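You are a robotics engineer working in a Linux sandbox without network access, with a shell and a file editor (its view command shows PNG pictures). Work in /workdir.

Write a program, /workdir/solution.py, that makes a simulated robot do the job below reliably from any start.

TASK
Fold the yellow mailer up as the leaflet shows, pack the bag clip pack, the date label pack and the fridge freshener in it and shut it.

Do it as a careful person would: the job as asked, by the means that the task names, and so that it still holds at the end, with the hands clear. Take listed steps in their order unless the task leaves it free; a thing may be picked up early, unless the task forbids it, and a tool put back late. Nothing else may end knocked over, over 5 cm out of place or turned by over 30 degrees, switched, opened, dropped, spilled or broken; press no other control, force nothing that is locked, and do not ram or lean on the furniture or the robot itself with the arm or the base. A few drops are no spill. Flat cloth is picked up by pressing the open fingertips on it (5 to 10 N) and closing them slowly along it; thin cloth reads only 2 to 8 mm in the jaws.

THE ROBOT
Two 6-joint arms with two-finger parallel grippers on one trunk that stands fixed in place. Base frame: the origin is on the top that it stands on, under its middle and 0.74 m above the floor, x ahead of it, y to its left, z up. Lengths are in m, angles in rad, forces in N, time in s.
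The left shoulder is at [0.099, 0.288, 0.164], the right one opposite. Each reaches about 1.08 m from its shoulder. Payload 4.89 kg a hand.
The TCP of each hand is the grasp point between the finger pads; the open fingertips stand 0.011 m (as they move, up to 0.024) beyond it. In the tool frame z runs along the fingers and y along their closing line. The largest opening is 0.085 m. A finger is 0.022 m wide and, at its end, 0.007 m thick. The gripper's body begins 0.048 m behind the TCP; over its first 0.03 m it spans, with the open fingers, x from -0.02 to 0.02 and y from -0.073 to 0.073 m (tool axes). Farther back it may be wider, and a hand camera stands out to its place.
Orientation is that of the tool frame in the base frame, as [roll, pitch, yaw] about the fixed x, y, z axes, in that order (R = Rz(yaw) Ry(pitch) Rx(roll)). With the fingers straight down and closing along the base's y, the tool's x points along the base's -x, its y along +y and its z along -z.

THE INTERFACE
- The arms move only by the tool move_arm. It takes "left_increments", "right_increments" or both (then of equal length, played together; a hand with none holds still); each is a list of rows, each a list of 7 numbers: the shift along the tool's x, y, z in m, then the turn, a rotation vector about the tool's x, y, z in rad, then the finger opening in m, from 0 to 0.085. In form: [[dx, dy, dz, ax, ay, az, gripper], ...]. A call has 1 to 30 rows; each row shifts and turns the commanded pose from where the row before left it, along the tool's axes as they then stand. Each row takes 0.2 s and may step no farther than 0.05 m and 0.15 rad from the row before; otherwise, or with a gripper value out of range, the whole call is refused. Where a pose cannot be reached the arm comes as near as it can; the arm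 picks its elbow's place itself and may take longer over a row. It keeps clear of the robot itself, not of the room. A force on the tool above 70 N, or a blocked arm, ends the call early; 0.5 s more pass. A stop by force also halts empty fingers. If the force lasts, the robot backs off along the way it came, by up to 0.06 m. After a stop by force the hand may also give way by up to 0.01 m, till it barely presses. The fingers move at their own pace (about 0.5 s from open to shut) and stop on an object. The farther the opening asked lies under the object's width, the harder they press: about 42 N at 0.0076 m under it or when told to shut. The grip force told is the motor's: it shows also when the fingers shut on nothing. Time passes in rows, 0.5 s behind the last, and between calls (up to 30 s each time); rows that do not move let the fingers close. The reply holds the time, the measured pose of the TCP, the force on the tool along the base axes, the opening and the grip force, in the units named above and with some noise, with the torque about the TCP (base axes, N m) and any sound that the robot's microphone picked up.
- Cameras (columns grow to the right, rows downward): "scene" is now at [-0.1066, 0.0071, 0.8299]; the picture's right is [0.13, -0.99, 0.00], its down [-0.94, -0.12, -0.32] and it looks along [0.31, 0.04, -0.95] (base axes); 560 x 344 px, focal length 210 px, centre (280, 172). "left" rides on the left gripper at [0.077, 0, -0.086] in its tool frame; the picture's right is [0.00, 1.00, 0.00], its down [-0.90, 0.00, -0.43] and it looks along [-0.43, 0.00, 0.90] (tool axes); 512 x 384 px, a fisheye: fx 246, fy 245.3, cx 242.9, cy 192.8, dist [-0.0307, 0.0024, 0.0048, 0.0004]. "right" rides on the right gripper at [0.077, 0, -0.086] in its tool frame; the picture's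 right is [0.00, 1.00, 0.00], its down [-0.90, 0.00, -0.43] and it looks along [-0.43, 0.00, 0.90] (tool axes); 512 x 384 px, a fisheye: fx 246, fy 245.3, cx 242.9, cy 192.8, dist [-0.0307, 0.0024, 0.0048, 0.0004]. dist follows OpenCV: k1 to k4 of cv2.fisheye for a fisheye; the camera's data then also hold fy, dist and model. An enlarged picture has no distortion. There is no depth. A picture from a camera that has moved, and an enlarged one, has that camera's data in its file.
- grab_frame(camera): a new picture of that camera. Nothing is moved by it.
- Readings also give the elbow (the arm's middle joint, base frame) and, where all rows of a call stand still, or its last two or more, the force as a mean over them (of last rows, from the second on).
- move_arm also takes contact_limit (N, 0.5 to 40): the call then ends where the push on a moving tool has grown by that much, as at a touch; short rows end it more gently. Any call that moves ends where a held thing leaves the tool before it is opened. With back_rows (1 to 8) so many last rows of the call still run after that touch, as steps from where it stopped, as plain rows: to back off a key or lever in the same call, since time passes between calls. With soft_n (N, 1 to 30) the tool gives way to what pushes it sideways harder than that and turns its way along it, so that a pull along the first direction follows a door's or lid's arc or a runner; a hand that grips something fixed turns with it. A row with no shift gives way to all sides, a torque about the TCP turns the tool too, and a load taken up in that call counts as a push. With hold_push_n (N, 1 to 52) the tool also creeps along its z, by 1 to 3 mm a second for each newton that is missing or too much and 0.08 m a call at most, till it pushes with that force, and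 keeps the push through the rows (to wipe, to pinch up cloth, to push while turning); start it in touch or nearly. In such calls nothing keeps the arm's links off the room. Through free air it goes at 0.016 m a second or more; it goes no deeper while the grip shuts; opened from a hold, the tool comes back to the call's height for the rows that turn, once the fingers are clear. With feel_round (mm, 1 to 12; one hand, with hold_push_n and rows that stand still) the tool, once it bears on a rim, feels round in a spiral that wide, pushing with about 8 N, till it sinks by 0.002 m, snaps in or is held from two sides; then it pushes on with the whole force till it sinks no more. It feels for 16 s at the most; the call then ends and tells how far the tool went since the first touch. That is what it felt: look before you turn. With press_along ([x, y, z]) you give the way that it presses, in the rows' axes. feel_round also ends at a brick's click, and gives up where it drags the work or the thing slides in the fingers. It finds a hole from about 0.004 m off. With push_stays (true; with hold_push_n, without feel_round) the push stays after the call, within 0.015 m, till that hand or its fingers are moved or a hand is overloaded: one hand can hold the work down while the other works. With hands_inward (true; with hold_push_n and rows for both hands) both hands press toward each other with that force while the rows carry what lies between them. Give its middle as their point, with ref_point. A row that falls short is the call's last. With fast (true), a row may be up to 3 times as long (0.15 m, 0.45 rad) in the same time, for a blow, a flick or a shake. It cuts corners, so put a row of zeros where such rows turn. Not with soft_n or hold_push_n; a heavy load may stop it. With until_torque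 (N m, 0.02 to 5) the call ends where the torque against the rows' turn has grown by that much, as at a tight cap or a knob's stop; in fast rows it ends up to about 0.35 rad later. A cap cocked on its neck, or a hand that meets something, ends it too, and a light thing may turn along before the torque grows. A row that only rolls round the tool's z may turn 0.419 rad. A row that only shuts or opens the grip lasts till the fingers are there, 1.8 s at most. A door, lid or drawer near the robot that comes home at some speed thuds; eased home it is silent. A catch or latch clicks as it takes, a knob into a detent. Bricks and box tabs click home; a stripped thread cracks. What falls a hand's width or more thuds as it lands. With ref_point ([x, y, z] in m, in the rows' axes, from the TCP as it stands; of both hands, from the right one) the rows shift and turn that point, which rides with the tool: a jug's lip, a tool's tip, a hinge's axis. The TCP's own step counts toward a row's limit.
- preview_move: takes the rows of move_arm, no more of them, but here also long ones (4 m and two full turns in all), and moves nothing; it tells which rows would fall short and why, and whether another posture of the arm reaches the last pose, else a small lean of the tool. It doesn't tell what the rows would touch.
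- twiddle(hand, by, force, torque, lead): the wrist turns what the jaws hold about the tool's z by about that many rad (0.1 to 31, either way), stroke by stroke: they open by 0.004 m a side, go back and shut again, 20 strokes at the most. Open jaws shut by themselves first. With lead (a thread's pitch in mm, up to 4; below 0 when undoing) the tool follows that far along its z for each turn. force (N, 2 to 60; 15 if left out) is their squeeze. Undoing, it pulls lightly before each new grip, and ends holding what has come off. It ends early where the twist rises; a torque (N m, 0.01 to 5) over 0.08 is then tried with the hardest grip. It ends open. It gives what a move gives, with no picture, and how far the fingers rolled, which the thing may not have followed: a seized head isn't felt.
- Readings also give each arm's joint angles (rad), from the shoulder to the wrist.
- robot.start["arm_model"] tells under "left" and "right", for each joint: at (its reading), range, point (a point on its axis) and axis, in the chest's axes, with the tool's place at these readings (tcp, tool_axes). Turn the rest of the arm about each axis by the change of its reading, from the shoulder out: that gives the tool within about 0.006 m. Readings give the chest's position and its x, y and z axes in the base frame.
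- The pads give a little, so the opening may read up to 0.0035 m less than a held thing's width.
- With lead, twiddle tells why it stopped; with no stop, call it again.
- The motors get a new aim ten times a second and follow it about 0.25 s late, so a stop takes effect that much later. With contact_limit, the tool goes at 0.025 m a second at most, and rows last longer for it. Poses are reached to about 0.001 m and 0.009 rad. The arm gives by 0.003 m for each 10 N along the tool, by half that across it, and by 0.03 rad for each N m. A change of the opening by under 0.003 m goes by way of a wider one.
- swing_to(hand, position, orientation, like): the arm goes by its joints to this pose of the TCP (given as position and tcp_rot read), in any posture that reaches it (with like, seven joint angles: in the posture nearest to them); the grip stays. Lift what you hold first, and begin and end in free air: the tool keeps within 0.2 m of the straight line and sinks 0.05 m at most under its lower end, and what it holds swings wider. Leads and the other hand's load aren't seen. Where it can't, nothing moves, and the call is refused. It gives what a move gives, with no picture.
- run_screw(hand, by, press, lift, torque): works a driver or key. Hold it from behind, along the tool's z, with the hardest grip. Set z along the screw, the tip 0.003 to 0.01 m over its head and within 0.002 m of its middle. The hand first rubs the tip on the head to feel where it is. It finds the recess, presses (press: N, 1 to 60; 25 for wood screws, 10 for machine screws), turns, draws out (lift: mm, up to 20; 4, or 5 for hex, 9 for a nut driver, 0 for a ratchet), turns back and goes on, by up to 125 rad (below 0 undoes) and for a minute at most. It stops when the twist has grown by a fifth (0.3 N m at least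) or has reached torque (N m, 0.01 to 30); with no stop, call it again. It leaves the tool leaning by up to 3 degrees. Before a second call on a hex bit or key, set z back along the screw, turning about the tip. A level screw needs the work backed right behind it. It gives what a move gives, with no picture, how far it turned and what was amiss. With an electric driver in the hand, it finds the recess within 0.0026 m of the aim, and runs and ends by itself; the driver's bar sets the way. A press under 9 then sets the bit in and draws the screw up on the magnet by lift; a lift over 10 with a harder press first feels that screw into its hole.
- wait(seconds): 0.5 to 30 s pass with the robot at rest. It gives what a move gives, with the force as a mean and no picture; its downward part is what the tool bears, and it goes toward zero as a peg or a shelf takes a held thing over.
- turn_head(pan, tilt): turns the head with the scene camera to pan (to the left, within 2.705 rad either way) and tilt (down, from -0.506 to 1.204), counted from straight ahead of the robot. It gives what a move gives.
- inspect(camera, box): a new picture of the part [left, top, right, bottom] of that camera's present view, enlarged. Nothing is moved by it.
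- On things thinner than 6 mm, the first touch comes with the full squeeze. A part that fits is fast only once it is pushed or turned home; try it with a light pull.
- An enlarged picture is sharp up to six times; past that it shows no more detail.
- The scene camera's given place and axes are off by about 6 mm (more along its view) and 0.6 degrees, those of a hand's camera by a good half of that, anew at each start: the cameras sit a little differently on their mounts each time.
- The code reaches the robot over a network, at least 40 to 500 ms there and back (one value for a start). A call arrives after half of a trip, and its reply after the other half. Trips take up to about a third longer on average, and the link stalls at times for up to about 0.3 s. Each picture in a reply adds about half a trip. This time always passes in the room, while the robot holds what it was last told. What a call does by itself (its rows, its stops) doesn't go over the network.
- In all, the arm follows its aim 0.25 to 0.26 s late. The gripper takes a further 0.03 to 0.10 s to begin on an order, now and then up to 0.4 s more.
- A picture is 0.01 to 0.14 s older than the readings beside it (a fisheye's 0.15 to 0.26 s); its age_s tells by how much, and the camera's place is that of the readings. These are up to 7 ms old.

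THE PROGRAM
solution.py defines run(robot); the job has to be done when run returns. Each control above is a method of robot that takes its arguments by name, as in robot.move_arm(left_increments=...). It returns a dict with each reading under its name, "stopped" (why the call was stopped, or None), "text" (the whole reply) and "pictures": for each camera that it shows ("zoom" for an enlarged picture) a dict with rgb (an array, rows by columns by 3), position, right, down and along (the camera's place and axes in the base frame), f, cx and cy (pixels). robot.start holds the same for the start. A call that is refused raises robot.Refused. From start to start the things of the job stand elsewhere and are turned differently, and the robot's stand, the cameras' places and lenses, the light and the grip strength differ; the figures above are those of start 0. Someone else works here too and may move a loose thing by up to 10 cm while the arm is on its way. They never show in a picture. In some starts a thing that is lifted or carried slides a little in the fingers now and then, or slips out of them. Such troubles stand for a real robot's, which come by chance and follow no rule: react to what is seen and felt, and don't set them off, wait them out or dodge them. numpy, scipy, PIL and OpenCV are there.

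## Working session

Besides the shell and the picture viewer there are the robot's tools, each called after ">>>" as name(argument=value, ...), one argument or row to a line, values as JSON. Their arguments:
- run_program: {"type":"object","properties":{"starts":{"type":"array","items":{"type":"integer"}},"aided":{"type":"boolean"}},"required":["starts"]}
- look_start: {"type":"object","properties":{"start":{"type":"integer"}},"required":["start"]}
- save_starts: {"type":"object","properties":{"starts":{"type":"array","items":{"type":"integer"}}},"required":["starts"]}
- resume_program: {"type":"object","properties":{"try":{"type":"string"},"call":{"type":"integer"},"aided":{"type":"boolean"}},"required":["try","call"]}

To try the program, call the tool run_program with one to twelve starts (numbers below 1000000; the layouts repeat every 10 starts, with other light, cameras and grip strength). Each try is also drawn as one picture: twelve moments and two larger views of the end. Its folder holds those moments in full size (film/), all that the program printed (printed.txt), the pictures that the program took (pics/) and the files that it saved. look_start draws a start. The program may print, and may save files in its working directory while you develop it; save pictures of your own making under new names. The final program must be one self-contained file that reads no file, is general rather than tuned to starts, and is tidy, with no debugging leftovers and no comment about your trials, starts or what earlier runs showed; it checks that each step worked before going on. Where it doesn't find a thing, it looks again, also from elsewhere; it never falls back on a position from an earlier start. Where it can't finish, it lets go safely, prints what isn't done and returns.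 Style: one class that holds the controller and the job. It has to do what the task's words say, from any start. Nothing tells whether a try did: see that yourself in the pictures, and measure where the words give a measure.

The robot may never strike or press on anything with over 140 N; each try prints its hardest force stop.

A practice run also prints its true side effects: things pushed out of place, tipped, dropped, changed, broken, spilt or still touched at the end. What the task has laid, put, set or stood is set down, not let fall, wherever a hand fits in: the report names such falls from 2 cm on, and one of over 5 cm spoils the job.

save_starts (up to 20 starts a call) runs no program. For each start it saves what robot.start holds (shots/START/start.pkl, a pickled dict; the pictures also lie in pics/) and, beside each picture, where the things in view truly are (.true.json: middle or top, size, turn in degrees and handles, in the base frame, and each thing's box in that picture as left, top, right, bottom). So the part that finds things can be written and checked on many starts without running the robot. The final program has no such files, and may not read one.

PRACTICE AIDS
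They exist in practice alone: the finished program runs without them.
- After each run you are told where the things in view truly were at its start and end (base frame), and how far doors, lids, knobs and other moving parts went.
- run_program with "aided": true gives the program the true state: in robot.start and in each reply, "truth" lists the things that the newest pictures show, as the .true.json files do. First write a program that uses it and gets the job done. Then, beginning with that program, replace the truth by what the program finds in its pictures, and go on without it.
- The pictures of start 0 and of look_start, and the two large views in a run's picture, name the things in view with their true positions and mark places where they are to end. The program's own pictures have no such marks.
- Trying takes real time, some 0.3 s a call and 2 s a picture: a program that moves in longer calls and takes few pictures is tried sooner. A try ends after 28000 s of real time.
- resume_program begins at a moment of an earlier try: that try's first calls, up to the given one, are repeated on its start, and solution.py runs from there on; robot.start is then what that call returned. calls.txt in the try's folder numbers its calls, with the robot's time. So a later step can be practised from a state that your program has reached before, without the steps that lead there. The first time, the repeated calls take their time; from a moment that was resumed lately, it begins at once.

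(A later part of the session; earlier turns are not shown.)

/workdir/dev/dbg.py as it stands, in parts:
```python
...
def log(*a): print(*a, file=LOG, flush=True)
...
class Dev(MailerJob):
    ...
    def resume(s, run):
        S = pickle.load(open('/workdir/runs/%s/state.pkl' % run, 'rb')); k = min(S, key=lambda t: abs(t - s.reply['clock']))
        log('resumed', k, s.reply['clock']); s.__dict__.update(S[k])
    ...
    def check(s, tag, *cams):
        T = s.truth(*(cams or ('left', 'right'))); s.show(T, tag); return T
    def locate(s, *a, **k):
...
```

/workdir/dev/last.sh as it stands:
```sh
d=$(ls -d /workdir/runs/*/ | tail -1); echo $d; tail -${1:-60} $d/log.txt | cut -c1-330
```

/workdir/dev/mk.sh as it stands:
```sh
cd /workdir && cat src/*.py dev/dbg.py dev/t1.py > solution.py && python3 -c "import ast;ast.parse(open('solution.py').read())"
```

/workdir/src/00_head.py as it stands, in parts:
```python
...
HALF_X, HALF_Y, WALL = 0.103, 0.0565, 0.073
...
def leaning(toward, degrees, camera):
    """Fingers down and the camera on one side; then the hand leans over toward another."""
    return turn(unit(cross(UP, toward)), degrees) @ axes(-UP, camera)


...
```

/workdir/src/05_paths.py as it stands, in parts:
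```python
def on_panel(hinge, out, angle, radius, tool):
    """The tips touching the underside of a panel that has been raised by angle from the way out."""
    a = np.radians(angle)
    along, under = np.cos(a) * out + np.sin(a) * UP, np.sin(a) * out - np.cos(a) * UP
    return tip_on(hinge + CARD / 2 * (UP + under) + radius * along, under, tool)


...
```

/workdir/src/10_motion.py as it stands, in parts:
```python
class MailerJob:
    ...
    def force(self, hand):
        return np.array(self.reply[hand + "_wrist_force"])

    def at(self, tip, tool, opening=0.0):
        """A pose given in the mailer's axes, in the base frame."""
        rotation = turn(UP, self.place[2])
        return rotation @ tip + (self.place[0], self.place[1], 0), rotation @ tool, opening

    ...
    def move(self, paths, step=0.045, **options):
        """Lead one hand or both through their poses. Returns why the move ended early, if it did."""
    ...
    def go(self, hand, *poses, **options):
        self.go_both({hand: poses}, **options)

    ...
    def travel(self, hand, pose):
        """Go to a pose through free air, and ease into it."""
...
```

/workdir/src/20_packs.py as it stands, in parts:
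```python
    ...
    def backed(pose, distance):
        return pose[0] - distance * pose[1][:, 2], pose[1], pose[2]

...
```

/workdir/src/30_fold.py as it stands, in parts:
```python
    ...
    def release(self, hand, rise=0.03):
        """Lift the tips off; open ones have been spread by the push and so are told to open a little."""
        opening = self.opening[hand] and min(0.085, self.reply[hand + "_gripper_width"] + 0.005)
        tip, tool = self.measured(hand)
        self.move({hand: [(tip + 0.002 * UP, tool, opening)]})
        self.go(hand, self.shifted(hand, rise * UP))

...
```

View /workdir/pics/a.png

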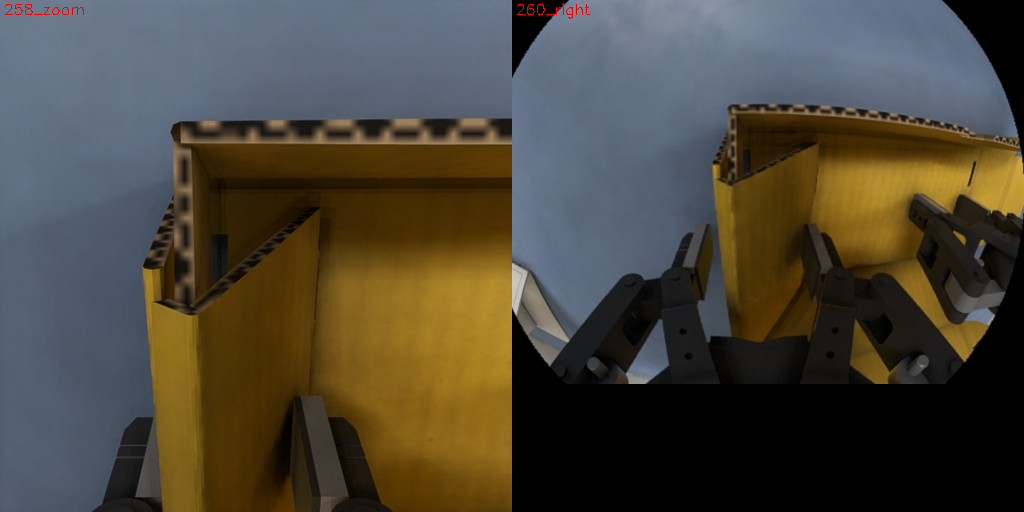

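```bash
cd /workdir
cat > dev/t1.py <<'E'


def main(j):
    j.resume('043_start5'); hand = 'right'; j.locate(); j.creases['outer', 1] = 90
    j.release('left', 0.1)
    for end, x in ((1, 0.045), (-1, 0.02)):
        hinge = np.array([x, end * HALF_Y, 0]); tool = leaning(end * Y, 33, end * Y)
        start = j.creases['back' if end > 0 else 'front']
        P = lambda a: j.at(on_panel(hinge, end * Y, a, 0.062, tool), tool)
        j.travel('left', j.backed(P(start - 14), 0.03)); j.go('left', P(start - 14))
        for a in np.arange(start + 2, 101, 6):
            j.move({'left': [P(a)] * 2}); j.check('push', 'right'); log('   w', j.reply['right_gripper_width'])
            if abs(j.force('left')[0]) > 30: break
        j.move({'left': [P(start - 10), j.backed(P(start - 14), 0.04)]}); j.check('off', 'right')
    j.robot.inspect(camera='right', box=[150, 90, 350, 240])
E
sh dev/mk.sh
```

```text
(no output)
```

>>> resume_program(
  try="043_start5",
  call=199,
  aided=true,
)

```text
start 5: the program ran to its end; ended at 452 s after 38 calls; force stops 0; side effects: kit box right side is still touched; kit box right inner is still touched; picture: runs/045_start5/film.png
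truly, at the start (base frame, m): yellow mailer middle [0.193, -0.019, 0.002], turned -72.0 degrees; bag clip pack middle [0.088, 0.272, 0.009], turned -177.0 degrees; yellow mailer inside top [0.197, -0.018, 0.003], turned -72.0 degrees; date label pack middle [0.251, 0.233, 0.008], turned -133.0 degrees; fridge freshener middle [0.109, -0.266, 0.009], turned -61.0 degrees; yellow mailer right lid wing middle [0.405, -0.077, 0.002], turned to 0.0 degrees (shut 90.0, open 0.0); yellow mailer tuck flap middle [0.453, 0.063, 0.002], turned to -0.0 degrees (shut 90.0, open 0.0); yellow mailer lid middle [0.369, 0.037, 0.002], turned to -0.0 degrees (shut 90.0, open 0.0); yellow mailer right back ear middle [0.318, -0.111, 0.002], turned to 0.0 degrees (shut 90.0, open 0.0); yellow mailer back wall middle [0.282, 0.009, 0.002], turned to -0.0 degrees (shut 90.0, open 0.0); yellow mailer left lid wing middle [0.333, 0.15, 0.002], turned to 0.0 degrees (shut 90.0, open 0.0); yellow mailer right wall top middle [0.248, -0.19, 0.002], turned to 0.0 degrees (shut 90.0, open 0.0); yellow mailer right outer wall middle [0.236, -0.152, 0.002], turned to -0.0 degrees (shut 90.0, open 0.0); yellow mailer right inner wall middle [0.26, -0.228, 0.002], turned to 0.0 degrees (shut 90.0, open 0.0); mailer leaflet middle [0.427, -0.448, 0.133], turned -101.0 degrees; yellow mailer left back ear middle [0.243, 0.128, 0.002], turned to 0.0 degrees (shut 90.0, open 0.0)
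truly, at the end (base frame, m): yellow mailer middle [0.272, 0.141, 0.002], turned -90.0 degrees; bag clip pack middle [-0.035, 0.237, 0.009], turned -176.0 degrees; yellow mailer inside top [0.276, 0.141, 0.003], turned -90.0 degrees; date label pack middle [-0.015, -0.114, 0.008], turned -135.0 degrees; fridge freshener middle [0.109, -0.266, 0.009], turned -61.0 degrees; yellow mailer right inner wall middle [0.272, 0.055, 0.046], turned to 114.0 degrees (shut 90.0, open 0.0); yellow mailer right outer wall middle [0.272, 0.037, 0.038], turned to 89.6 degrees (shut 90.0, open 0.0); yellow mailer right wall top middle [0.272, 0.04, 0.077], turned to 45.1 degrees (shut 90.0, open 0.0); yellow mailer right back ear middle [0.318, 0.041, 0.044], turned to 89.3 degrees (shut 90.0, open 0.0); yellow mailer right front ear middle [0.237, 0.041, 0.039], turned to 89.5 degrees (shut 90.0, open 0.0); yellow mailer front wall middle [0.212, 0.141, 0.038], turned to 85.1 degrees (shut 90.0, open 0.0); yellow mailer back wall middle [0.342, 0.141, 0.036], turned to 67.9 degrees (shut 90.0, open 0.0); yellow mailer lid middle [0.362, 0.141, 0.124], turned to 15.7 degrees (shut 90.0, open 0.0); yellow mailer left front ear middle [0.207, 0.265, 0.036], turned to -13.7 degrees (shut 90.0, open 0.0); yellow mailer tuck flap middle [0.371, 0.141, 0.211], turned to 0.9 degrees (shut 90.0, open 0.0); yellow mailer left back ear middle [0.345, 0.266, 0.033], turned to -7.3 degrees (shut 90.0, open 0.0)
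truly, parts that move: yellow mailer right lid wing turns from 90 (shut) to 0 (open) degrees: 0 at the start, 0 to 0 on the way, 0 at the end; yellow mailer tuck flap turns from 90 (shut) to 0 (open) degrees: -0 at the start, -0 to 1 on the way, 0.9 at the end; yellow mailer lid turns from 90 (shut) to 0 (open) degrees: -0 at the start, -0 to 15.8 on the way, 15.7 at the end; yellow mailer right back ear turns from 90 (shut) to 0 (open) degrees: 0 at the start, 0 to 89.5 on the way, 89.3 at the end; yellow mailer back wall turns from 90 (shut) to 0 (open) degrees: -0 at the start, -0 to 67.9 on the way, 67.9 at the end; yellow mailer left lid wing turns from 90 (shut) to 0 (open) degrees: 0 at the start, 0 to 0.1 on the way, 0.1 at the end; yellow mailer right wall top turns from 90 (shut) to 0 (open) degrees: 0 at the start, 0 to 46.4 on the way, 45.1 at the end; yellow mailer right outer wall turns from 90 (shut) to 0 (open) degrees: -0 at the start, -0 to 89.7 on the way, 89.6 at the end
```

```bash
cd /workdir && sh dev/last.sh 200 | sed 's/Lfe=-1. //; s/Lbe=-. //; s/Rwin=4. //; s/Rfe=.. //; s/Rbe=.. //'
```

```text
/workdir/runs/045_start5/
resumed 400.2 400.2
  TRUTH locate M[6. 1. 2.]/-89.0/t0 Rinn=115 Rtop=40 Rout=90 front=75 back=64 Lbe=-7
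403.5 release l [-59  -1   2] e [-0.9  0.4  0. ] F [0 0 0] w56 H[-4  0 13] 
404.9 release l [-59   0 104] e [0.1 1.4 1.8] F [ 0  1 -1] w56 H[-4  0 13] 
414.2 travel l [ 44 119  65] e [-1.5 -3.5 -1.8] F [-1  1  1] w0 H[-3  0 11] 
415.3 main l [ 45 107  44] e [0.3 0.3 1.5] F [0 0 0] w0 H[-3  0 11] 
416.6 main l [46 92 51] e [ 1.1  0.3 -0.5] F [1 4 0] w0 H[-2 -2 12] 
  TRUTH push M[ 1. -1.  2.]/-89.0/t0 Rinn=115 Rtop=43 Rout=90 back=65 lid=16 front=77 Lbe=-7
   w 0.0256
418.5 main l [46 90 53] e [ 0.7  3.4 -1.2] F [-3 11 -4] w0 H[ 1 -8 15] 
  TRUTH push M[ 2. -4.  3.]/-88.0/t1 Rinn=114 Rtop=44 Rout=90 back=65 lid=16 front=77 Lbe=-7
   w 0.0254
420.4 main l [45 85 55] e [-0.1  5.5 -0.9] F [-5 19 -5] w0 H[  4 -16  17] 
  TRUTH push M[ 2. -7.  3.]/-87.0/t1 Rinn=114 Rtop=45 Rout=90 back=65 lid=16 front=77 Lbe=-7
   w 0.0246
422.2 main l [45 82 58] e [-0.1  8.7  1.1] F [-9 25 -4] w0 H[  6 -21  19] 
  TRUTH push M[ 3. -9.  5.]/-87.0/t3 Rinn=114 Rtop=46 Rout=90 back=65 lid=16 front=77 Lbe=-7
   w 0.0246
424.1 main l [45 77 58] e [ 0.4 10.2  0.6] F [-11  28  -2] w0 H[  8 -23  19] 
  TRUTH push M[  4. -14.   4.]/-86.0/t3 Rinn=114 Rout=90 Rtop=46 back=66 lid=16 front=78 Lbe=-7
   w 0.0253
426.0 main l [45 72 58] e [-0.1 11.4  0.5] F [-11  30  -1] w0 H[  8 -25  16] 
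  TRUTH push M[  5. -20.   4.]/-85.0/t3 Rinn=114 Rout=90 Rtop=46 back=66 lid=16 front=78 Lbe=-7
   w 0.0256
428.1 main l [ 48 129  74] e [ 3.1  1.  -1.4] F [0 0 0] w0 H[ 1 -1  5] 
  TRUTH off M[ 3. -8.  2.]/-88.0/t0 Rinn=114 Rout=90 Rtop=46 lid=16 back=66 front=78 Lbe=-7
439.3 travel l [  19 -114   74] e [-0.6 -0.4  0.4] F [ 0  0 -1] w0 H[ 0 -1  4] 
440.4 main l [ 21 -96  50] e [1.1 1.3 1.6] F [-1  1  0] w0 H[ 0 -1  5] 
441.7 main l [ 19 -83  55] e [-0.6 -1.5 -0.8] F [ 0 -6  0] w0 H[-1  5  4] 
  TRUTH push M[ 2. -4.  2.]/-90.0/t0 Rinn=114 Rout=90 Rtop=46 front=79 back=67 lid=16 Lfe=-14
   w 0.025
443.5 main l [ 19 -75  57] e [-1.2 -0.3 -0.1] F [0 0 1] w0 H[1 2 3] 
  TRUTH push M[ 2. -4.  2.]/-90.0/t0 Rinn=114 Rout=90 Rtop=46 front=87 back=67 lid=16 Lfe=-14
   w 0.025
445.4 main l [ 21 -70  56] e [ 0.8 -1.6 -1.6] F [ 0 -2  0] w0 H[0 1 5] 
  TRUTH push M[ 2. -4.  2.]/-90.0/t0 Rinn=114 Rout=90 Rtop=45 front=91 back=68 lid=16 Lfe=-14
   w 0.025
447.2 main l [ 20 -67  56] e [ 0.2 -4.3 -1.2] F [ -3 -10   1] w0 H[2 9 4] 
  TRUTH push M[ 3. -0.  2.]/-91.0/t0 Rinn=114 Rout=90 Rtop=45 front=91 back=68 lid=16 Lfe=-14
   w 0.025
449.1 main l [ 19 -61  56] e [-1.1 -5.1 -0.7] F [ -6 -15   3] w0 H[ 5 15  2] 
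  TRUTH push M[3. 6. 2.]/-93.0/t0 Rinn=114 Rout=90 Rtop=45 front=91 back=68 lid=16 Lfe=-14
   w 0.0259
451.0 main l [  22 -118   80] e [ 1.7  1.2 -2. ] F [-1  0 -1] w0 H[1 1 4] 
  TRUTH off M[ 2. -4.  2.]/-90.0/t0 Rinn=114 Rout=90 Rtop=45 front=85 back=68 lid=16 Lbe=-7
```

```bash
cd /workdir && wc -l src/*.py dev/dbg.py dev/t1.py && cat src/00_head.py src/05_paths.py
```

```text
  245 src/00_head.py
   68 src/05_paths.py
  209 src/10_motion.py
  253 src/20_packs.py
  192 src/30_fold.py
   98 src/40_sides.py
   99 dev/dbg.py
   15 dev/t1.py
 1179 total
"""Fold a roll-end mailer, pack three small packs in it and shut it, with two arms.

Hand poses are those of the shut fingertips. The mailer's own axes start in the middle of its
floor: x runs to its right side wall, y to its lid, z up. Angles of creases are in degrees.
"""
import cv2
import numpy as np
from scipy.spatial import cKDTree
from scipy.spatial.transform import Rotation

HANDS = ("left", "right")
OTHER = {"left": "right", "right": "left"}
X, Y, UP = np.eye(3)

# Gripper: the shut tips lie TIP beyond the TCP; PAD is half their size along the tool's x and y.
TIP = 0.0243
PAD = (0.011, 0.0075)
STIFFNESS = 3600.0
SCOOP_OPENING = 0.05

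# Right arm (the left one is its mirror image): shoulder, link lengths and joint ranges.
SHOULDER = np.array([0.06, -0.42, 0.164])
BASES = np.array([SHOULDER, SHOULDER * (1, -1, 1)])
UPPER, FORE, WRIST_1, WRIST_2, FLANGE = 0.425, 0.392, 0.134, 0.100, 0.242
JOINT_LOW = np.array([-2.967, -1.658, 0.25, -1.152, 0.30, -3.054])
JOINT_HIGH = np.array([2.967, 1.955, 2.862, 4.765, 2.84, 3.054])
LINK_RADII = np.array([0.065, 0.06, 0.05, 0.055, 0.038, 0.04, 0.04, 0.04, 0.04, 0.018, 0.012, 0.012, 0.022])
SELF_MARGIN = np.array([[0.04 if 5 <= j <= 7 and i <= 2 else 0.03 if j >= 8 and i <= 4 else -1.0
                         for j in range(13)] for i in range(13)])
OTHER_MARGIN = np.array([[0.03 if min(i, j) <= 2 else 0.008 for j in range(13)] for i in range(13)])
MAST = (np.array([[0, 0, 0.05], [-0.09, 0, 0.11], [0.0, 0, 0.12]]),
        np.array([[0, 0, 0.06], [0.045, 0, 0.11], [-0.13, 0, 0.8]]), np.array([0.05, 0.028, 0.024]))

# The blank: thickness, and the distances of its creases and edges from the middle of the floor.
CARD = 0.003
HALF_X, HALF_Y, WALL = 0.103, 0.0565, 0.073
WALL_TOP, INNER, SIDE_END = 0.1762, 0.183, 0.2535
EAR, EAR_END, WING, WING_END = 0.100, 0.151, 0.092, 0.155
LID, FLAP, FLAP_END = 0.1296, 0.2389, 0.305

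# Card springs back by nearly half, so front and back wall are pushed through these angles to stay upright.
OVERFOLD = (128, 133, 138, 142, 146, 150, 153, 156, 158, 158)

# The packs: length, width and height.
PACKS = {"date label pack": (0.085, 0.050, 0.016), "fridge freshener": (0.075, 0.045, 0.017),
         "bag clip pack": (0.100, 0.045, 0.018)}

# Places (x, y, turn) of the mailer at which both arms can do the steps, with its lid away from the robot.
FOR_WALLS, FOR_RIGHT, FOR_LEFT = np.array([(0.195, 0.152, -90), (0.275, 0.145, -90), (0.275, -0.145, -90)])


def blank_panels():
    """Name: (parent, point of its crease, way from the crease into the panel, outline lying flat)."""
    def strip(x0, x1, y0, y1):
        return [(x0, y0), (x1, y0), (x1, y1), (x0, y1)]

    corner = [(0.065 + 0.022 * np.cos(a), FLAP_END - 0.022 + 0.022 * np.sin(a)) for a in np.radians([0, 30, 60, 90])]
    panels = {
        "floor": (None, None, None, strip(-HALF_X, HALF_X, -HALF_Y, HALF_Y)),
        "front": ("floor", (0, -HALF_Y), (0, -1), strip(-EAR, EAR, -LID, -HALF_Y)),
        "back": ("floor", (0, HALF_Y), (0, 1), strip(-EAR, EAR, HALF_Y, LID)),
        "lid": ("back", (0, LID), (0, 1), strip(-WING, WING, LID, FLAP)),
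        "flap": ("lid", (0, FLAP), (0, 1),
                 [(0.087, FLAP)] + corner + [(-x, y) for x, y in corner[::-1]] + [(-0.087, FLAP)]),
    }
    ear = [(EAR, 0.0595), (EAR_END, 0.0595), (EAR_END, 0.111), (0.127, 0.125), (EAR, 0.127)]
    wing = [(WING, 0.131), (0.112, 0.138), (0.135, 0.155), (WING_END, 0.179), (WING_END, 0.209), (WING, 0.231)]
    inner = [(INNER, -0.0535), (SIDE_END, -0.051), (SIDE_END, 0.051), (INNER, 0.0535)]
    for side in (1, -1):
        for name, parent, crease, outline in (
                ("outer", "floor", HALF_X, strip(HALF_X, WALL_TOP, -0.058, 0.058)),
                ("top", ("outer", side), WALL_TOP, strip(WALL_TOP, INNER, -0.0535, 0.0535)),
                ("inner", ("top", side), INNER, inner),
                ("front ear", "front", EAR, [(x, -y) for x, y in ear]),
                ("back ear", "back", EAR, ear),
                ("wing", "lid", WING, wing)):
            panels[name, side] = (parent, (side * crease, 0), (side, 0), [(side * x, y) for x, y in outline])
    return panels


PANELS = blank_panels()


class Failed(Exception):
    """A step that did not work."""


def unit(v):
    v = np.asarray(v, float)
    return v / np.linalg.norm(v)


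def cross(a, b):
    return np.array([a[1] * b[2] - a[2] * b[1], a[2] * b[0] - a[0] * b[2], a[0] * b[1] - a[1] * b[0]])


def turn(axis, degrees):
    return Rotation.from_rotvec(np.radians(degrees) * np.asarray(axis, float)).as_matrix()


def heading(degrees):
    return np.array([np.cos(np.radians(degrees)), np.sin(np.radians(degrees)), 0.0])


def axes(z, x):
    """Tool axes from the way of the fingers and, roughly, the side that the camera is on."""
    z = unit(z)
    x = unit(np.asarray(x, float) - z * np.dot(x, z))
    return np.column_stack([x, cross(z, x), z])


def leaning(toward, degrees, camera):
    """Fingers down and the camera on one side; then the hand leans over toward another."""
    return turn(unit(cross(UP, toward)), degrees) @ axes(-UP, camera)


def tip_on(point, normal, tool):
    """Where the shut tips are when their edge or corner touches a face at this point."""
    return point + sum(half * np.tanh(8 * normal @ tool[:, i]) * tool[:, i] for i, half in enumerate(PAD))


def tips_short(opening):
    """How far the tips stand back from their shut place as the jaws open."""
    return 0.0567 - np.sqrt(0.057 ** 2 - (opening / 2 - 0.006) ** 2)


def joints_for(hand, tip, tool):
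    """The six joint angles for a pose, elbow up, or None."""
    mirror = np.array([1, -1 if hand == "left" else 1, 1])
    z, x = tool[:, 2] * mirror, tool[:, 0] * mirror
    wrist = tip * mirror - (FLANGE + TIP) * z - SHOULDER
    radius = np.hypot(wrist[0], wrist[1])
    if radius <= WRIST_1 + 0.01:
        return None
    pan = (np.arctan2(wrist[1], wrist[0]) - np.arcsin(WRIST_1 / radius) + np.pi) % (2 * np.pi) - np.pi
    out = np.array([np.cos(pan), np.sin(pan), 0])
    normal = cross(UP, out)
    link = unit(cross(z, normal) + 1e-9)
    end = wrist - WRIST_2 * link
    reach, height = end @ out, end[2]
    bend = (reach ** 2 + height ** 2 - UPPER ** 2 - FORE ** 2) / (2 * UPPER * FORE)
    if abs(bend) >= 1:
        return None
    elbow = np.arccos(bend)
    lift = np.arctan2(reach, height) - np.arctan2(FORE * np.sin(elbow), UPPER + FORE * bend)
    first = JOINT_LOW[3] - 0.18
    pitch = (lift + elbow + np.pi / 2 - np.arctan2(link @ out, link[2]) - first) % (2 * np.pi) + first
    return np.array([pan, lift, elbow, pitch, np.arccos(np.clip(z @ normal, -1, 1)),
                     np.arctan2(-x @ cross(z, link), -x @ link)])


def arm_at(hand, q, opening=0.0):
    """The pose of the tips at these joint angles, and the arm as capsules (ends, ends, radii)."""
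    out = np.array([np.cos(q[0]), np.sin(q[0]), 0])
    n = cross(UP, out)
    upper, fore, link = (np.sin(a) * out + np.cos(a) * UP for a in (q[1], q[1] + q[2], q[1] + q[2] - q[3] + np.pi / 2))
    elbow = SHOULDER + UPPER * upper
    joint = elbow + FORE * fore
    wrist = joint + WRIST_1 * n + WRIST_2 * link
    z = np.sin(q[4]) * cross(n, link) + np.cos(q[4]) * n
    x = -np.cos(q[5]) * link - np.sin(q[5]) * cross(z, link)
    y, tcp, half = cross(z, x), wrist + FLANGE * z, opening / 2
    knuckle = (0.05 + 0.3 * half) * y
    ends = np.array([
        (SHOULDER - 0.164 * UP, SHOULDER + 0.02 * UP), (SHOULDER + 0.038 * n, SHOULDER + 0.158 * n),
        (SHOULDER + 0.138 * n, SHOULDER + 0.138 * n + 0.4 * upper), (elbow + 0.027 * n, elbow + 0.147 * n),
        (elbow + 0.007 * n, joint + 0.007 * n), (joint - 0.006 * n, joint + 0.134 * n),
        (wrist - 0.12 * link, wrist), (wrist - 0.02 * z, wrist + 0.07 * z), (wrist + 0.07 * z, tcp - 0.09 * z),
        (tcp - 0.07 * z - knuckle, tcp - 0.07 * z + knuckle),
        (tcp + 0.012 * z + (half + 0.002) * y, tcp - 0.035 * z + (half + 0.018) * y),
        (tcp + 0.012 * z - (half + 0.002) * y, tcp - 0.035 * z - (half + 0.018) * y),
        (tcp - 0.10 * z + 0.04 * x, tcp - 0.10 * z + 0.08 * x)])
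    mirror = np.array([1, -1 if hand == "left" else 1, 1])
    ends, z, x = ends * mirror, z * mirror, x * mirror
    return tcp * mirror + TIP * z, np.column_stack([x, cross(z, x), z]), (ends[:, 0], ends[:, 1], LINK_RADII)


def capsule_gaps(one, two):
    u, v = (one[1] - one[0])[:, None], (two[1] - two[0])[None]
    w = one[0][:, None] - two[0][None]
    uu, vv, uv, uw, vw = ((a * b).sum(-1) for a, b in ((u, u), (v, v), (u, v), (u, w), (v, w)))
    s = np.clip((uv * vw - uw * vv) / np.maximum(uu * vv - uv * uv, 1e-12), 0, 1)
    t = np.clip((uv * s + vw) / vv, 0, 1)
    s = np.clip((uv * t - uw) / uu, 0, 1)
    return np.linalg.norm(w + u * s[..., None] - v * t[..., None], axis=-1) - one[2][:, None] - two[2][None]


def point_gap(capsules, points):
    start, end, radius = capsules
    way = end - start
    length = (way * way).sum(1)
    along = points @ way.T - (start * way).sum(1)
    share = np.clip(along / length, 0, 1)
    square = (points ** 2).sum(1)[:, None] - 2 * points @ start.T + (start ** 2).sum(1) - share * (2 * along - share * length)
    return (np.sqrt(np.maximum(square.min(0), 0)) - radius).min()


def panel_frames(place, creases):
    """For each panel the turn and shift that take it from the flat blank's middle plane to the base frame."""
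    frames = {"floor": (turn(UP, place[2]), np.array([place[0], place[1], CARD / 2]))}
    for name, (parent, point, way, _) in list(PANELS.items())[1:]:
        rotation, shift = frames[parent]
        point, fold = np.array([*point, 0.0]), turn((way[1], -way[0], 0), creases[name])
        frames[name] = (rotation @ fold, shift + rotation @ (point - fold @ point))
    return frames


def outline_points(outline, step):
    corners = np.array(outline, float)
    return np.concatenate([np.linspace(a, b, int(np.linalg.norm(b - a) / step) + 1, endpoint=False)
                           for a, b in zip(corners, np.roll(corners, -1, 0))])


def panel_points(outline):
    rim = outline_points(outline, 0.014)
    middle = rim.mean(0)
    flat = np.concatenate([rim, middle + 0.6 * (rim[::2] - middle), middle + 0.25 * (rim[::5] - middle)])
    return np.column_stack([flat, np.zeros(len(flat))])


PANEL_POINTS = {name: panel_points(panel[3]) for name, panel in PANELS.items()}
FLAT = dict.fromkeys(list(PANELS)[1:], 0.0)
FLAT_POINTS = np.concatenate(list(PANEL_POINTS.values()))


def placed(points, place):
    return points @ turn(UP, place[2]).T + (place[0], place[1], 0)


def nearest(one, two):
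    """The least distance, seen from above, between two sets of points."""
    return cKDTree(two[:, :2]).query(one[:, :2])[0].min() if len(two) else 1.0


def pack_points(name, place):
    length, width, height = PACKS[name]
    grid = np.meshgrid(np.linspace(-length, length, 6) / 2, np.linspace(-width, width, 3) / 2, [height])
    return placed(np.reshape(grid, (3, -1)).T, place)


def route_between(*places):
    """Places of the mailer in small steps from one to the next."""
    legs = [np.linspace(a, b, int(np.abs((b - a) / (0.012, 0.012, 4)).max()) + 1, endpoint=False)
            for a, b in zip(places, places[1:])]
    return np.concatenate(legs + [places[-1:]])


def on_panel(hinge, out, angle, radius, tool):
    """The tips touching the underside of a panel that has been raised by angle from the way out."""
    a = np.radians(angle)
    along, under = np.cos(a) * out + np.sin(a) * UP, np.sin(a) * out - np.cos(a) * UP
    return tip_on(hinge + CARD / 2 * (UP + under) + radius * along, under, tool)


def overfold_radius(angle):
    """Where to push a wall that is folded far over: sliding toward the crease, friction keeps the blank from moving."""
    return np.interp(angle, (124, 160), (0.066, 0.052))


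def on_edge(hinge, out, angle, length, tool, overlap=0.0):
    """The side of the fingers against the free edge of a panel, with the tips reaching past it by overlap."""
    a = np.radians(angle)
    along, under = np.cos(a) * out + np.sin(a) * UP, np.sin(a) * out - np.cos(a) * UP
    across = unit(out - tool[:, 2] * (out @ tool[:, 2]))
    width = sum(half * abs(across @ tool[:, i]) for i, half in enumerate(PAD))
    return hinge + CARD / 2 * (UP + under) + length * along + width * across + overlap * tool[:, 2]


def pad_at(point, out, tool, opening):
    """The open hand with the end of its outer finger's pad at a point."""
    across = np.sign(tool[:, 1] @ out) * tool[:, 1]
    return point - opening / 2 * across + tips_short(opening) * tool[:, 2], tool, opening


def pad_on_edge(hinge, out, angle, length, tool, opening=SCOOP_OPENING, overlap=0.0):
    """The open hand with the pad of its outer finger against the free edge of a panel."""
    a = np.radians(angle)
    along, under = np.cos(a) * out + np.sin(a) * UP, np.sin(a) * out - np.cos(a) * UP
    return pad_at(hinge + CARD / 2 * (UP + under) + length * along + overlap * tool[:, 2], out, tool, opening)


def roll_path(side, start):
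    """The open hand stands a side wall up with its inner finger, rolls the inner wall over and pinches both."""
    out, path = side * X, []
    tool = leaning(out, 15, -Y)
    for angle in np.append(np.arange(start, 85, 10), 90):
        a = np.radians(angle)
        touch = HALF_X * out + 0.122 * (np.cos(a) * out + np.sin(a) * UP) + 0.013 * out
        path.append(pad_at(touch, -out, tool, 0.065))
    for angle in np.arange(15, 181, 15):
        a, lean = np.radians(angle), np.interp(angle, (100, 150), (15, 0))
        crease = HALF_X * out + (WALL + CARD / 2) * UP + (INNER - WALL_TOP) * (np.cos(a / 2) * UP - np.sin(a / 2) * out)
        face = np.cos(a) * out + np.sin(a) * UP
        touch = crease + 0.045 * (np.cos(a) * UP - np.sin(a) * out) + CARD / 2 * face
        touch += out * np.interp(angle, (15, 60, 90, 105), (0.012, 0.0075, 0.004, 0))
        apart = (HALF_X + 0.003 - touch @ out) / np.cos(np.radians(lean)) if angle > 90 else 0.065
        path.append(pad_at(touch, -out, leaning(out, lean, -Y), apart))
    return path


def ear_path(side, end, wall_angle, top):
    """Round an ear of the front (end -1) or back (end 1) wall, pushing it low down and near its tip."""
    path, height, tilt = [], 0.021, np.radians(wall_angle)
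    for angle in np.arange(-25, top + 1, 7.5):
        a = np.radians(angle)
        along, normal = np.array([side * np.cos(a), -end * np.sin(a), 0]), np.array([side * np.sin(a), end * np.cos(a), 0])
        swing = np.clip(100 - angle, -35, 10) if end > 0 else np.clip(angle - 110, -10, 5)
        toward = heading(swing) * (side, 1, 1)
        tool = leaning(toward, 35, toward)
        point = np.array([side * EAR, end * (HALF_Y + height / np.tan(tilt)), 0]) + 0.037 * along + CARD / 2 * normal
        tip = tip_on(point, normal, tool)
        path.append((np.array([tip[0], tip[1], 0.015]), tool))
    return [(path[0][0] + 0.028 * end * Y, path[0][1])] + path
```

```bash
cd /workdir && cat src/10_motion.py
```

```text
class MailerJob:
    """The controller of both arms, and the job."""

    def __init__(self, robot):
        self.robot = robot
        self.reply = robot.start
        self.random = np.random.default_rng(0)
        self.aim = {hand: self.measured(hand) for hand in HANDS}
        self.opening = {hand: min(0.085, self.reply[hand + "_gripper_width"]) for hand in HANDS}
        self.place = np.zeros(3)
        self.creases = dict(FLAT)
        self.packs = {}
        self.room = np.zeros((0, 3))
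        self.table = None

    # ---- Moving ----

    def measured(self, hand):
        tool = Rotation.from_euler("xyz", self.reply[hand + "_tcp_rot"]).as_matrix()
        return np.array(self.reply[hand + "_position"]) + TIP * tool[:, 2], tool

    def force(self, hand):
        return np.array(self.reply[hand + "_wrist_force"])

    def at(self, tip, tool, opening=0.0):
        """A pose given in the mailer's axes, in the base frame."""
        rotation = turn(UP, self.place[2])
        return rotation @ tip + (self.place[0], self.place[1], 0), rotation @ tool, opening

    def rows(self, hand, poses, step):
        """The rows of move_arm that lead through these poses, step by step."""
        (tip, tool), rows = self.aim[hand], []
        for goal, goal_tool, opening in poses:
            spin = Rotation.from_matrix(tool.T @ goal_tool).as_rotvec()
            count = int(max(np.linalg.norm(goal - tip) / step, np.linalg.norm(spin) / 0.145)) + 1
            shift, roll = (goal - tip) / count, Rotation.from_rotvec(spin / count).as_matrix()
            for _ in range(count):
                rows.append([*(tool.T @ shift + TIP * (UP - roll[:, 2])), *(spin / count), opening])
                tool = tool @ roll
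            tip, tool = goal, goal_tool
        return rows

    def move(self, paths, step=0.045, **options):
        """Lead one hand or both through their poses. Returns why the move ended early, if it did."""
        rows = {hand: self.rows(hand, poses, step) for hand, poses in paths.items()}
        count = max(len(own) for own in rows.values())
        for own in rows.values():
            own += [[0.0] * 6 + own[-1][6:]] * (count - len(own))
        trouble = None
        for first in range(0, count, 30):
            given = {hand + "_increments": np.array(own[first:first + 30]).tolist() for hand, own in rows.items()}
            self.reply = self.robot.move_arm(**given, **options)
            trouble = self.reply["stopped"] or ("out of reach" if "out of reach" in self.reply["text"] else None)
            if trouble:
                break
        for hand, poses in paths.items():
            self.aim[hand], self.opening[hand] = poses[-1][:2], poses[-1][2]
            if trouble or "hold_push_n" in options or np.linalg.norm(self.force(hand)) < 1.8:
                self.take_aim(hand)
        if trouble and len(paths) == 1:
            self.take_aim(OTHER[hand])
        return trouble

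    def take_aim(self, hand):
        """Work out where the arm is told to be from where it is and what it bears."""
        (tip, tool), force = self.measured(hand), self.force(hand)
        if np.linalg.norm(force) > 2.5:
            tip = tip - 0.00015 * (force + tool[:, 2] * (force @ tool[:, 2]))
        self.aim[hand] = (tip, tool)

    def go_both(self, paths, **options):
        trouble = self.move(paths, **options)
        if trouble:
            raise Failed(f"a move was stopped: {trouble}")

    def go(self, hand, *poses, **options):
        self.go_both({hand: poses}, **options)

    def shifted(self, hand, shift, opening=None):
        tip, tool = self.aim[hand]
        return tip + shift, tool, self.opening[hand] if opening is None else opening

    # ---- Finding a free way ----

    def obstacles(self, lowest=0.006, packs=True):
        """Points on the mailer where it is higher than lowest, on the packs and on the fixed things."""
        points = np.concatenate([PANEL_POINTS[name] @ rotation.T + shift
                                 for name, (rotation, shift) in panel_frames(self.place, self.creases).items()])
        lying = [pack_points(*pack) for pack in self.packs.items() if packs]
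        return np.concatenate([points[points[:, 2] > lowest], self.room, *lying, [[0, 0, 0]]])

    def arm(self, hand, pose=None):
        """The capsules of an arm, at a pose or where it is now."""
        if pose is None:
            return arm_at(hand, np.delete(self.reply[hand + "_joint angles"], 2), self.opening[hand])[2]
        return arm_at(hand, joints_for(hand, *pose[:2]), pose[2])[2]

    def clearances(self, hand, q, opening, other, points):
        """Room to spare: in the joints, to the arm itself, the mast, the other arm, the things and the table."""
        if q is None:
            return np.full(6, -1.0)
        arm = arm_at(hand, q, opening)[2]
        moving = tuple(part[2:] for part in arm)
        reach = UPPER * np.sin(q[1]) + FORE * np.sin(q[1] + q[2]) + WRIST_2 * np.cos(q[1] + q[2] - q[3])
        return np.array([min(0.2 * (np.minimum(q - JOINT_LOW, JOINT_HIGH - q).min() - 0.05), reach - 0.09),
                         (capsule_gaps(arm, arm) - SELF_MARGIN).min(), capsule_gaps(arm, MAST).min(),
                         (capsule_gaps(arm, other) - OTHER_MARGIN).min(), point_gap(moving, points),
                         (np.minimum(moving[0][:, 2], moving[1][:, 2]) - moving[2]).min()])

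    def room_for(self, hand, poses, other=None):
        """The least room that an arm has on these poses, not counting the mailer and the packs."""
        other = other or self.arm(OTHER[hand])
        points = np.concatenate([self.room, [[0, 0, 0]]])
        joints = [joints_for(hand, tip, tool) for tip, tool, _ in poses]
        if any(q is None for q in joints) or np.abs(np.diff(joints + joints[-1:], axis=0)).max() > 2.5:
            return -1.0
        return min(self.clearances(hand, q, pose[2], other, points)[:5].min() for q, pose in zip(joints, poses))

    def plan(self, hand, pose):
        """Joint angles that lead to a pose without touching anything."""
        start, goal = joints_for(hand, *self.aim[hand]), joints_for(hand, *pose[:2])
        if start is None or goal is None:
            raise Failed(f"the {hand} hand cannot reach its place")
        scene = (max(pose[2], self.opening[hand]), self.arm(OTHER[hand]), self.obstacles())
        wanted = np.array([0.0, 0.006, 0.012, 0.02, 0.025, 0.035])
        ends = [(q, np.minimum(self.clearances(hand, q, *scene) - 0.002, wanted)) for q in (start, goal)]
        weights = np.array([0.6, 0.6, 0.5, 0.3, 0.25, 0.1])

        def far(a, b):
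            return np.linalg.norm((a - b) * weights, axis=-1)

        def free(q):
            needed = np.min([least + 0.12 * max(0, far(q, end) - 0.03) for end, least in ends] + [wanted], axis=0)
            return np.all(self.clearances(hand, q, *scene) >= needed)

        def joined(a, b):
            count = int(far(a, b) / 0.015) + 1
            return all(free(a + (b - a) * (i + 1) / count) for i in self.random.permutation(count))

        def above(q, rise):
            tip, tool, _ = arm_at(hand, q)
            higher = joints_for(hand, tip + rise, tool)
            return q if higher is None or abs(higher[5] - q[5]) > 1 else higher

        if joined(start, goal):
            return [start, goal]
        trees = [[[start]], [[goal]]]
        for attempt in range(700):
            own, far_tree = trees[attempt % 2], trees[1 - attempt % 2]
            kind = self.random.random()
            if kind < 0.3:
                spot = self.random.uniform((0.2, -0.5, 0.15), (0.45, 0.5, 0.5))
                sample = joints_for(hand, spot, axes(-UP, -X))
                if sample is None:
                    continue
                sample[5] = start[5] + (goal[5] - start[5]) * self.random.random()
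            elif kind < 0.7:
                sample = above(own[self.random.integers(len(own))][-1], self.random.normal((0, 0, 0.08), 0.05))
            else:
                sample = start + (goal - start) * self.random.random(6) + self.random.normal(0, 0.4, 6)
            branch = min(own, key=lambda way: far(way[-1], sample))
            if not joined(branch[-1], sample):
                continue
            own.append(branch + [sample])
            for twig in sorted(far_tree, key=lambda way: far(way[-1], sample))[:2]:
                if joined(sample, twig[-1]):
                    way = own[-1] + twig[::-1]
                    way = way[::-1] if attempt % 2 else way
                    for _ in range(25):
                        i, j = sorted(self.random.integers(len(way) - 1, size=2))
                        a, b = (way[k] + (way[k + 1] - way[k]) * self.random.random() for k in (i, j))
                        if i < j and joined(a, b):
                            way = way[:i + 1] + [a, b] + way[j + 1:]
                    return way
        raise Failed(f"there is no free way for the {hand} hand")

    def travel(self, hand, pose):
        """Go to a pose through free air, and ease into it."""
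        way = self.plan(hand, pose)
        dense = np.concatenate([np.linspace(a, b, int(np.abs(b - a).max() / 0.02) + 1, endpoint=False)
                                for a, b in zip(way, way[1:])] + [way[-1:]])
        places = [arm_at(hand, q)[:2] for q in dense]
        cost = np.cumsum([0] + [max(np.linalg.norm(b[0] - a[0]) / 0.036,
                                    Rotation.from_matrix(a[1].T @ b[1]).magnitude() / 0.115)
                                for a, b in zip(places, places[1:])])
        marks = [*np.arange(0.5, cost[-1] - 0.9, 1.0), max(0, cost[-1] - 0.6), max(0, cost[-1] - 0.15)]
        poses = [(*places[i], pose[2]) for i in np.searchsorted(cost, marks)]
        self.go(hand, *poses, pose, pose)

    def make_way(self, hand, wait=None):
        """Send the other hand to where it waits."""
        wait = wait or self.rest_poses(OTHER[hand])[0]
        if np.linalg.norm(wait[0] - self.aim[OTHER[hand]][0]) > 0.02:
            if capsule_gaps(self.arm(OTHER[hand], wait), self.arm(hand)).min() < 0.03:
                self.travel(hand, self.rest_poses(hand)[0])
            self.travel(OTHER[hand], wait)

    def approach(self, poses):
        """Bring both hands to their poses, the one first whose place is free."""
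        def gap(hand):
            return capsule_gaps(self.arm(hand, poses[hand]), self.arm(OTHER[hand])).min()

        first = max(HANDS, key=gap)
        if gap(first) < 0.03:
            self.make_way(first)
        for hand in (first, OTHER[first]):
            self.travel(hand, poses[hand])
```

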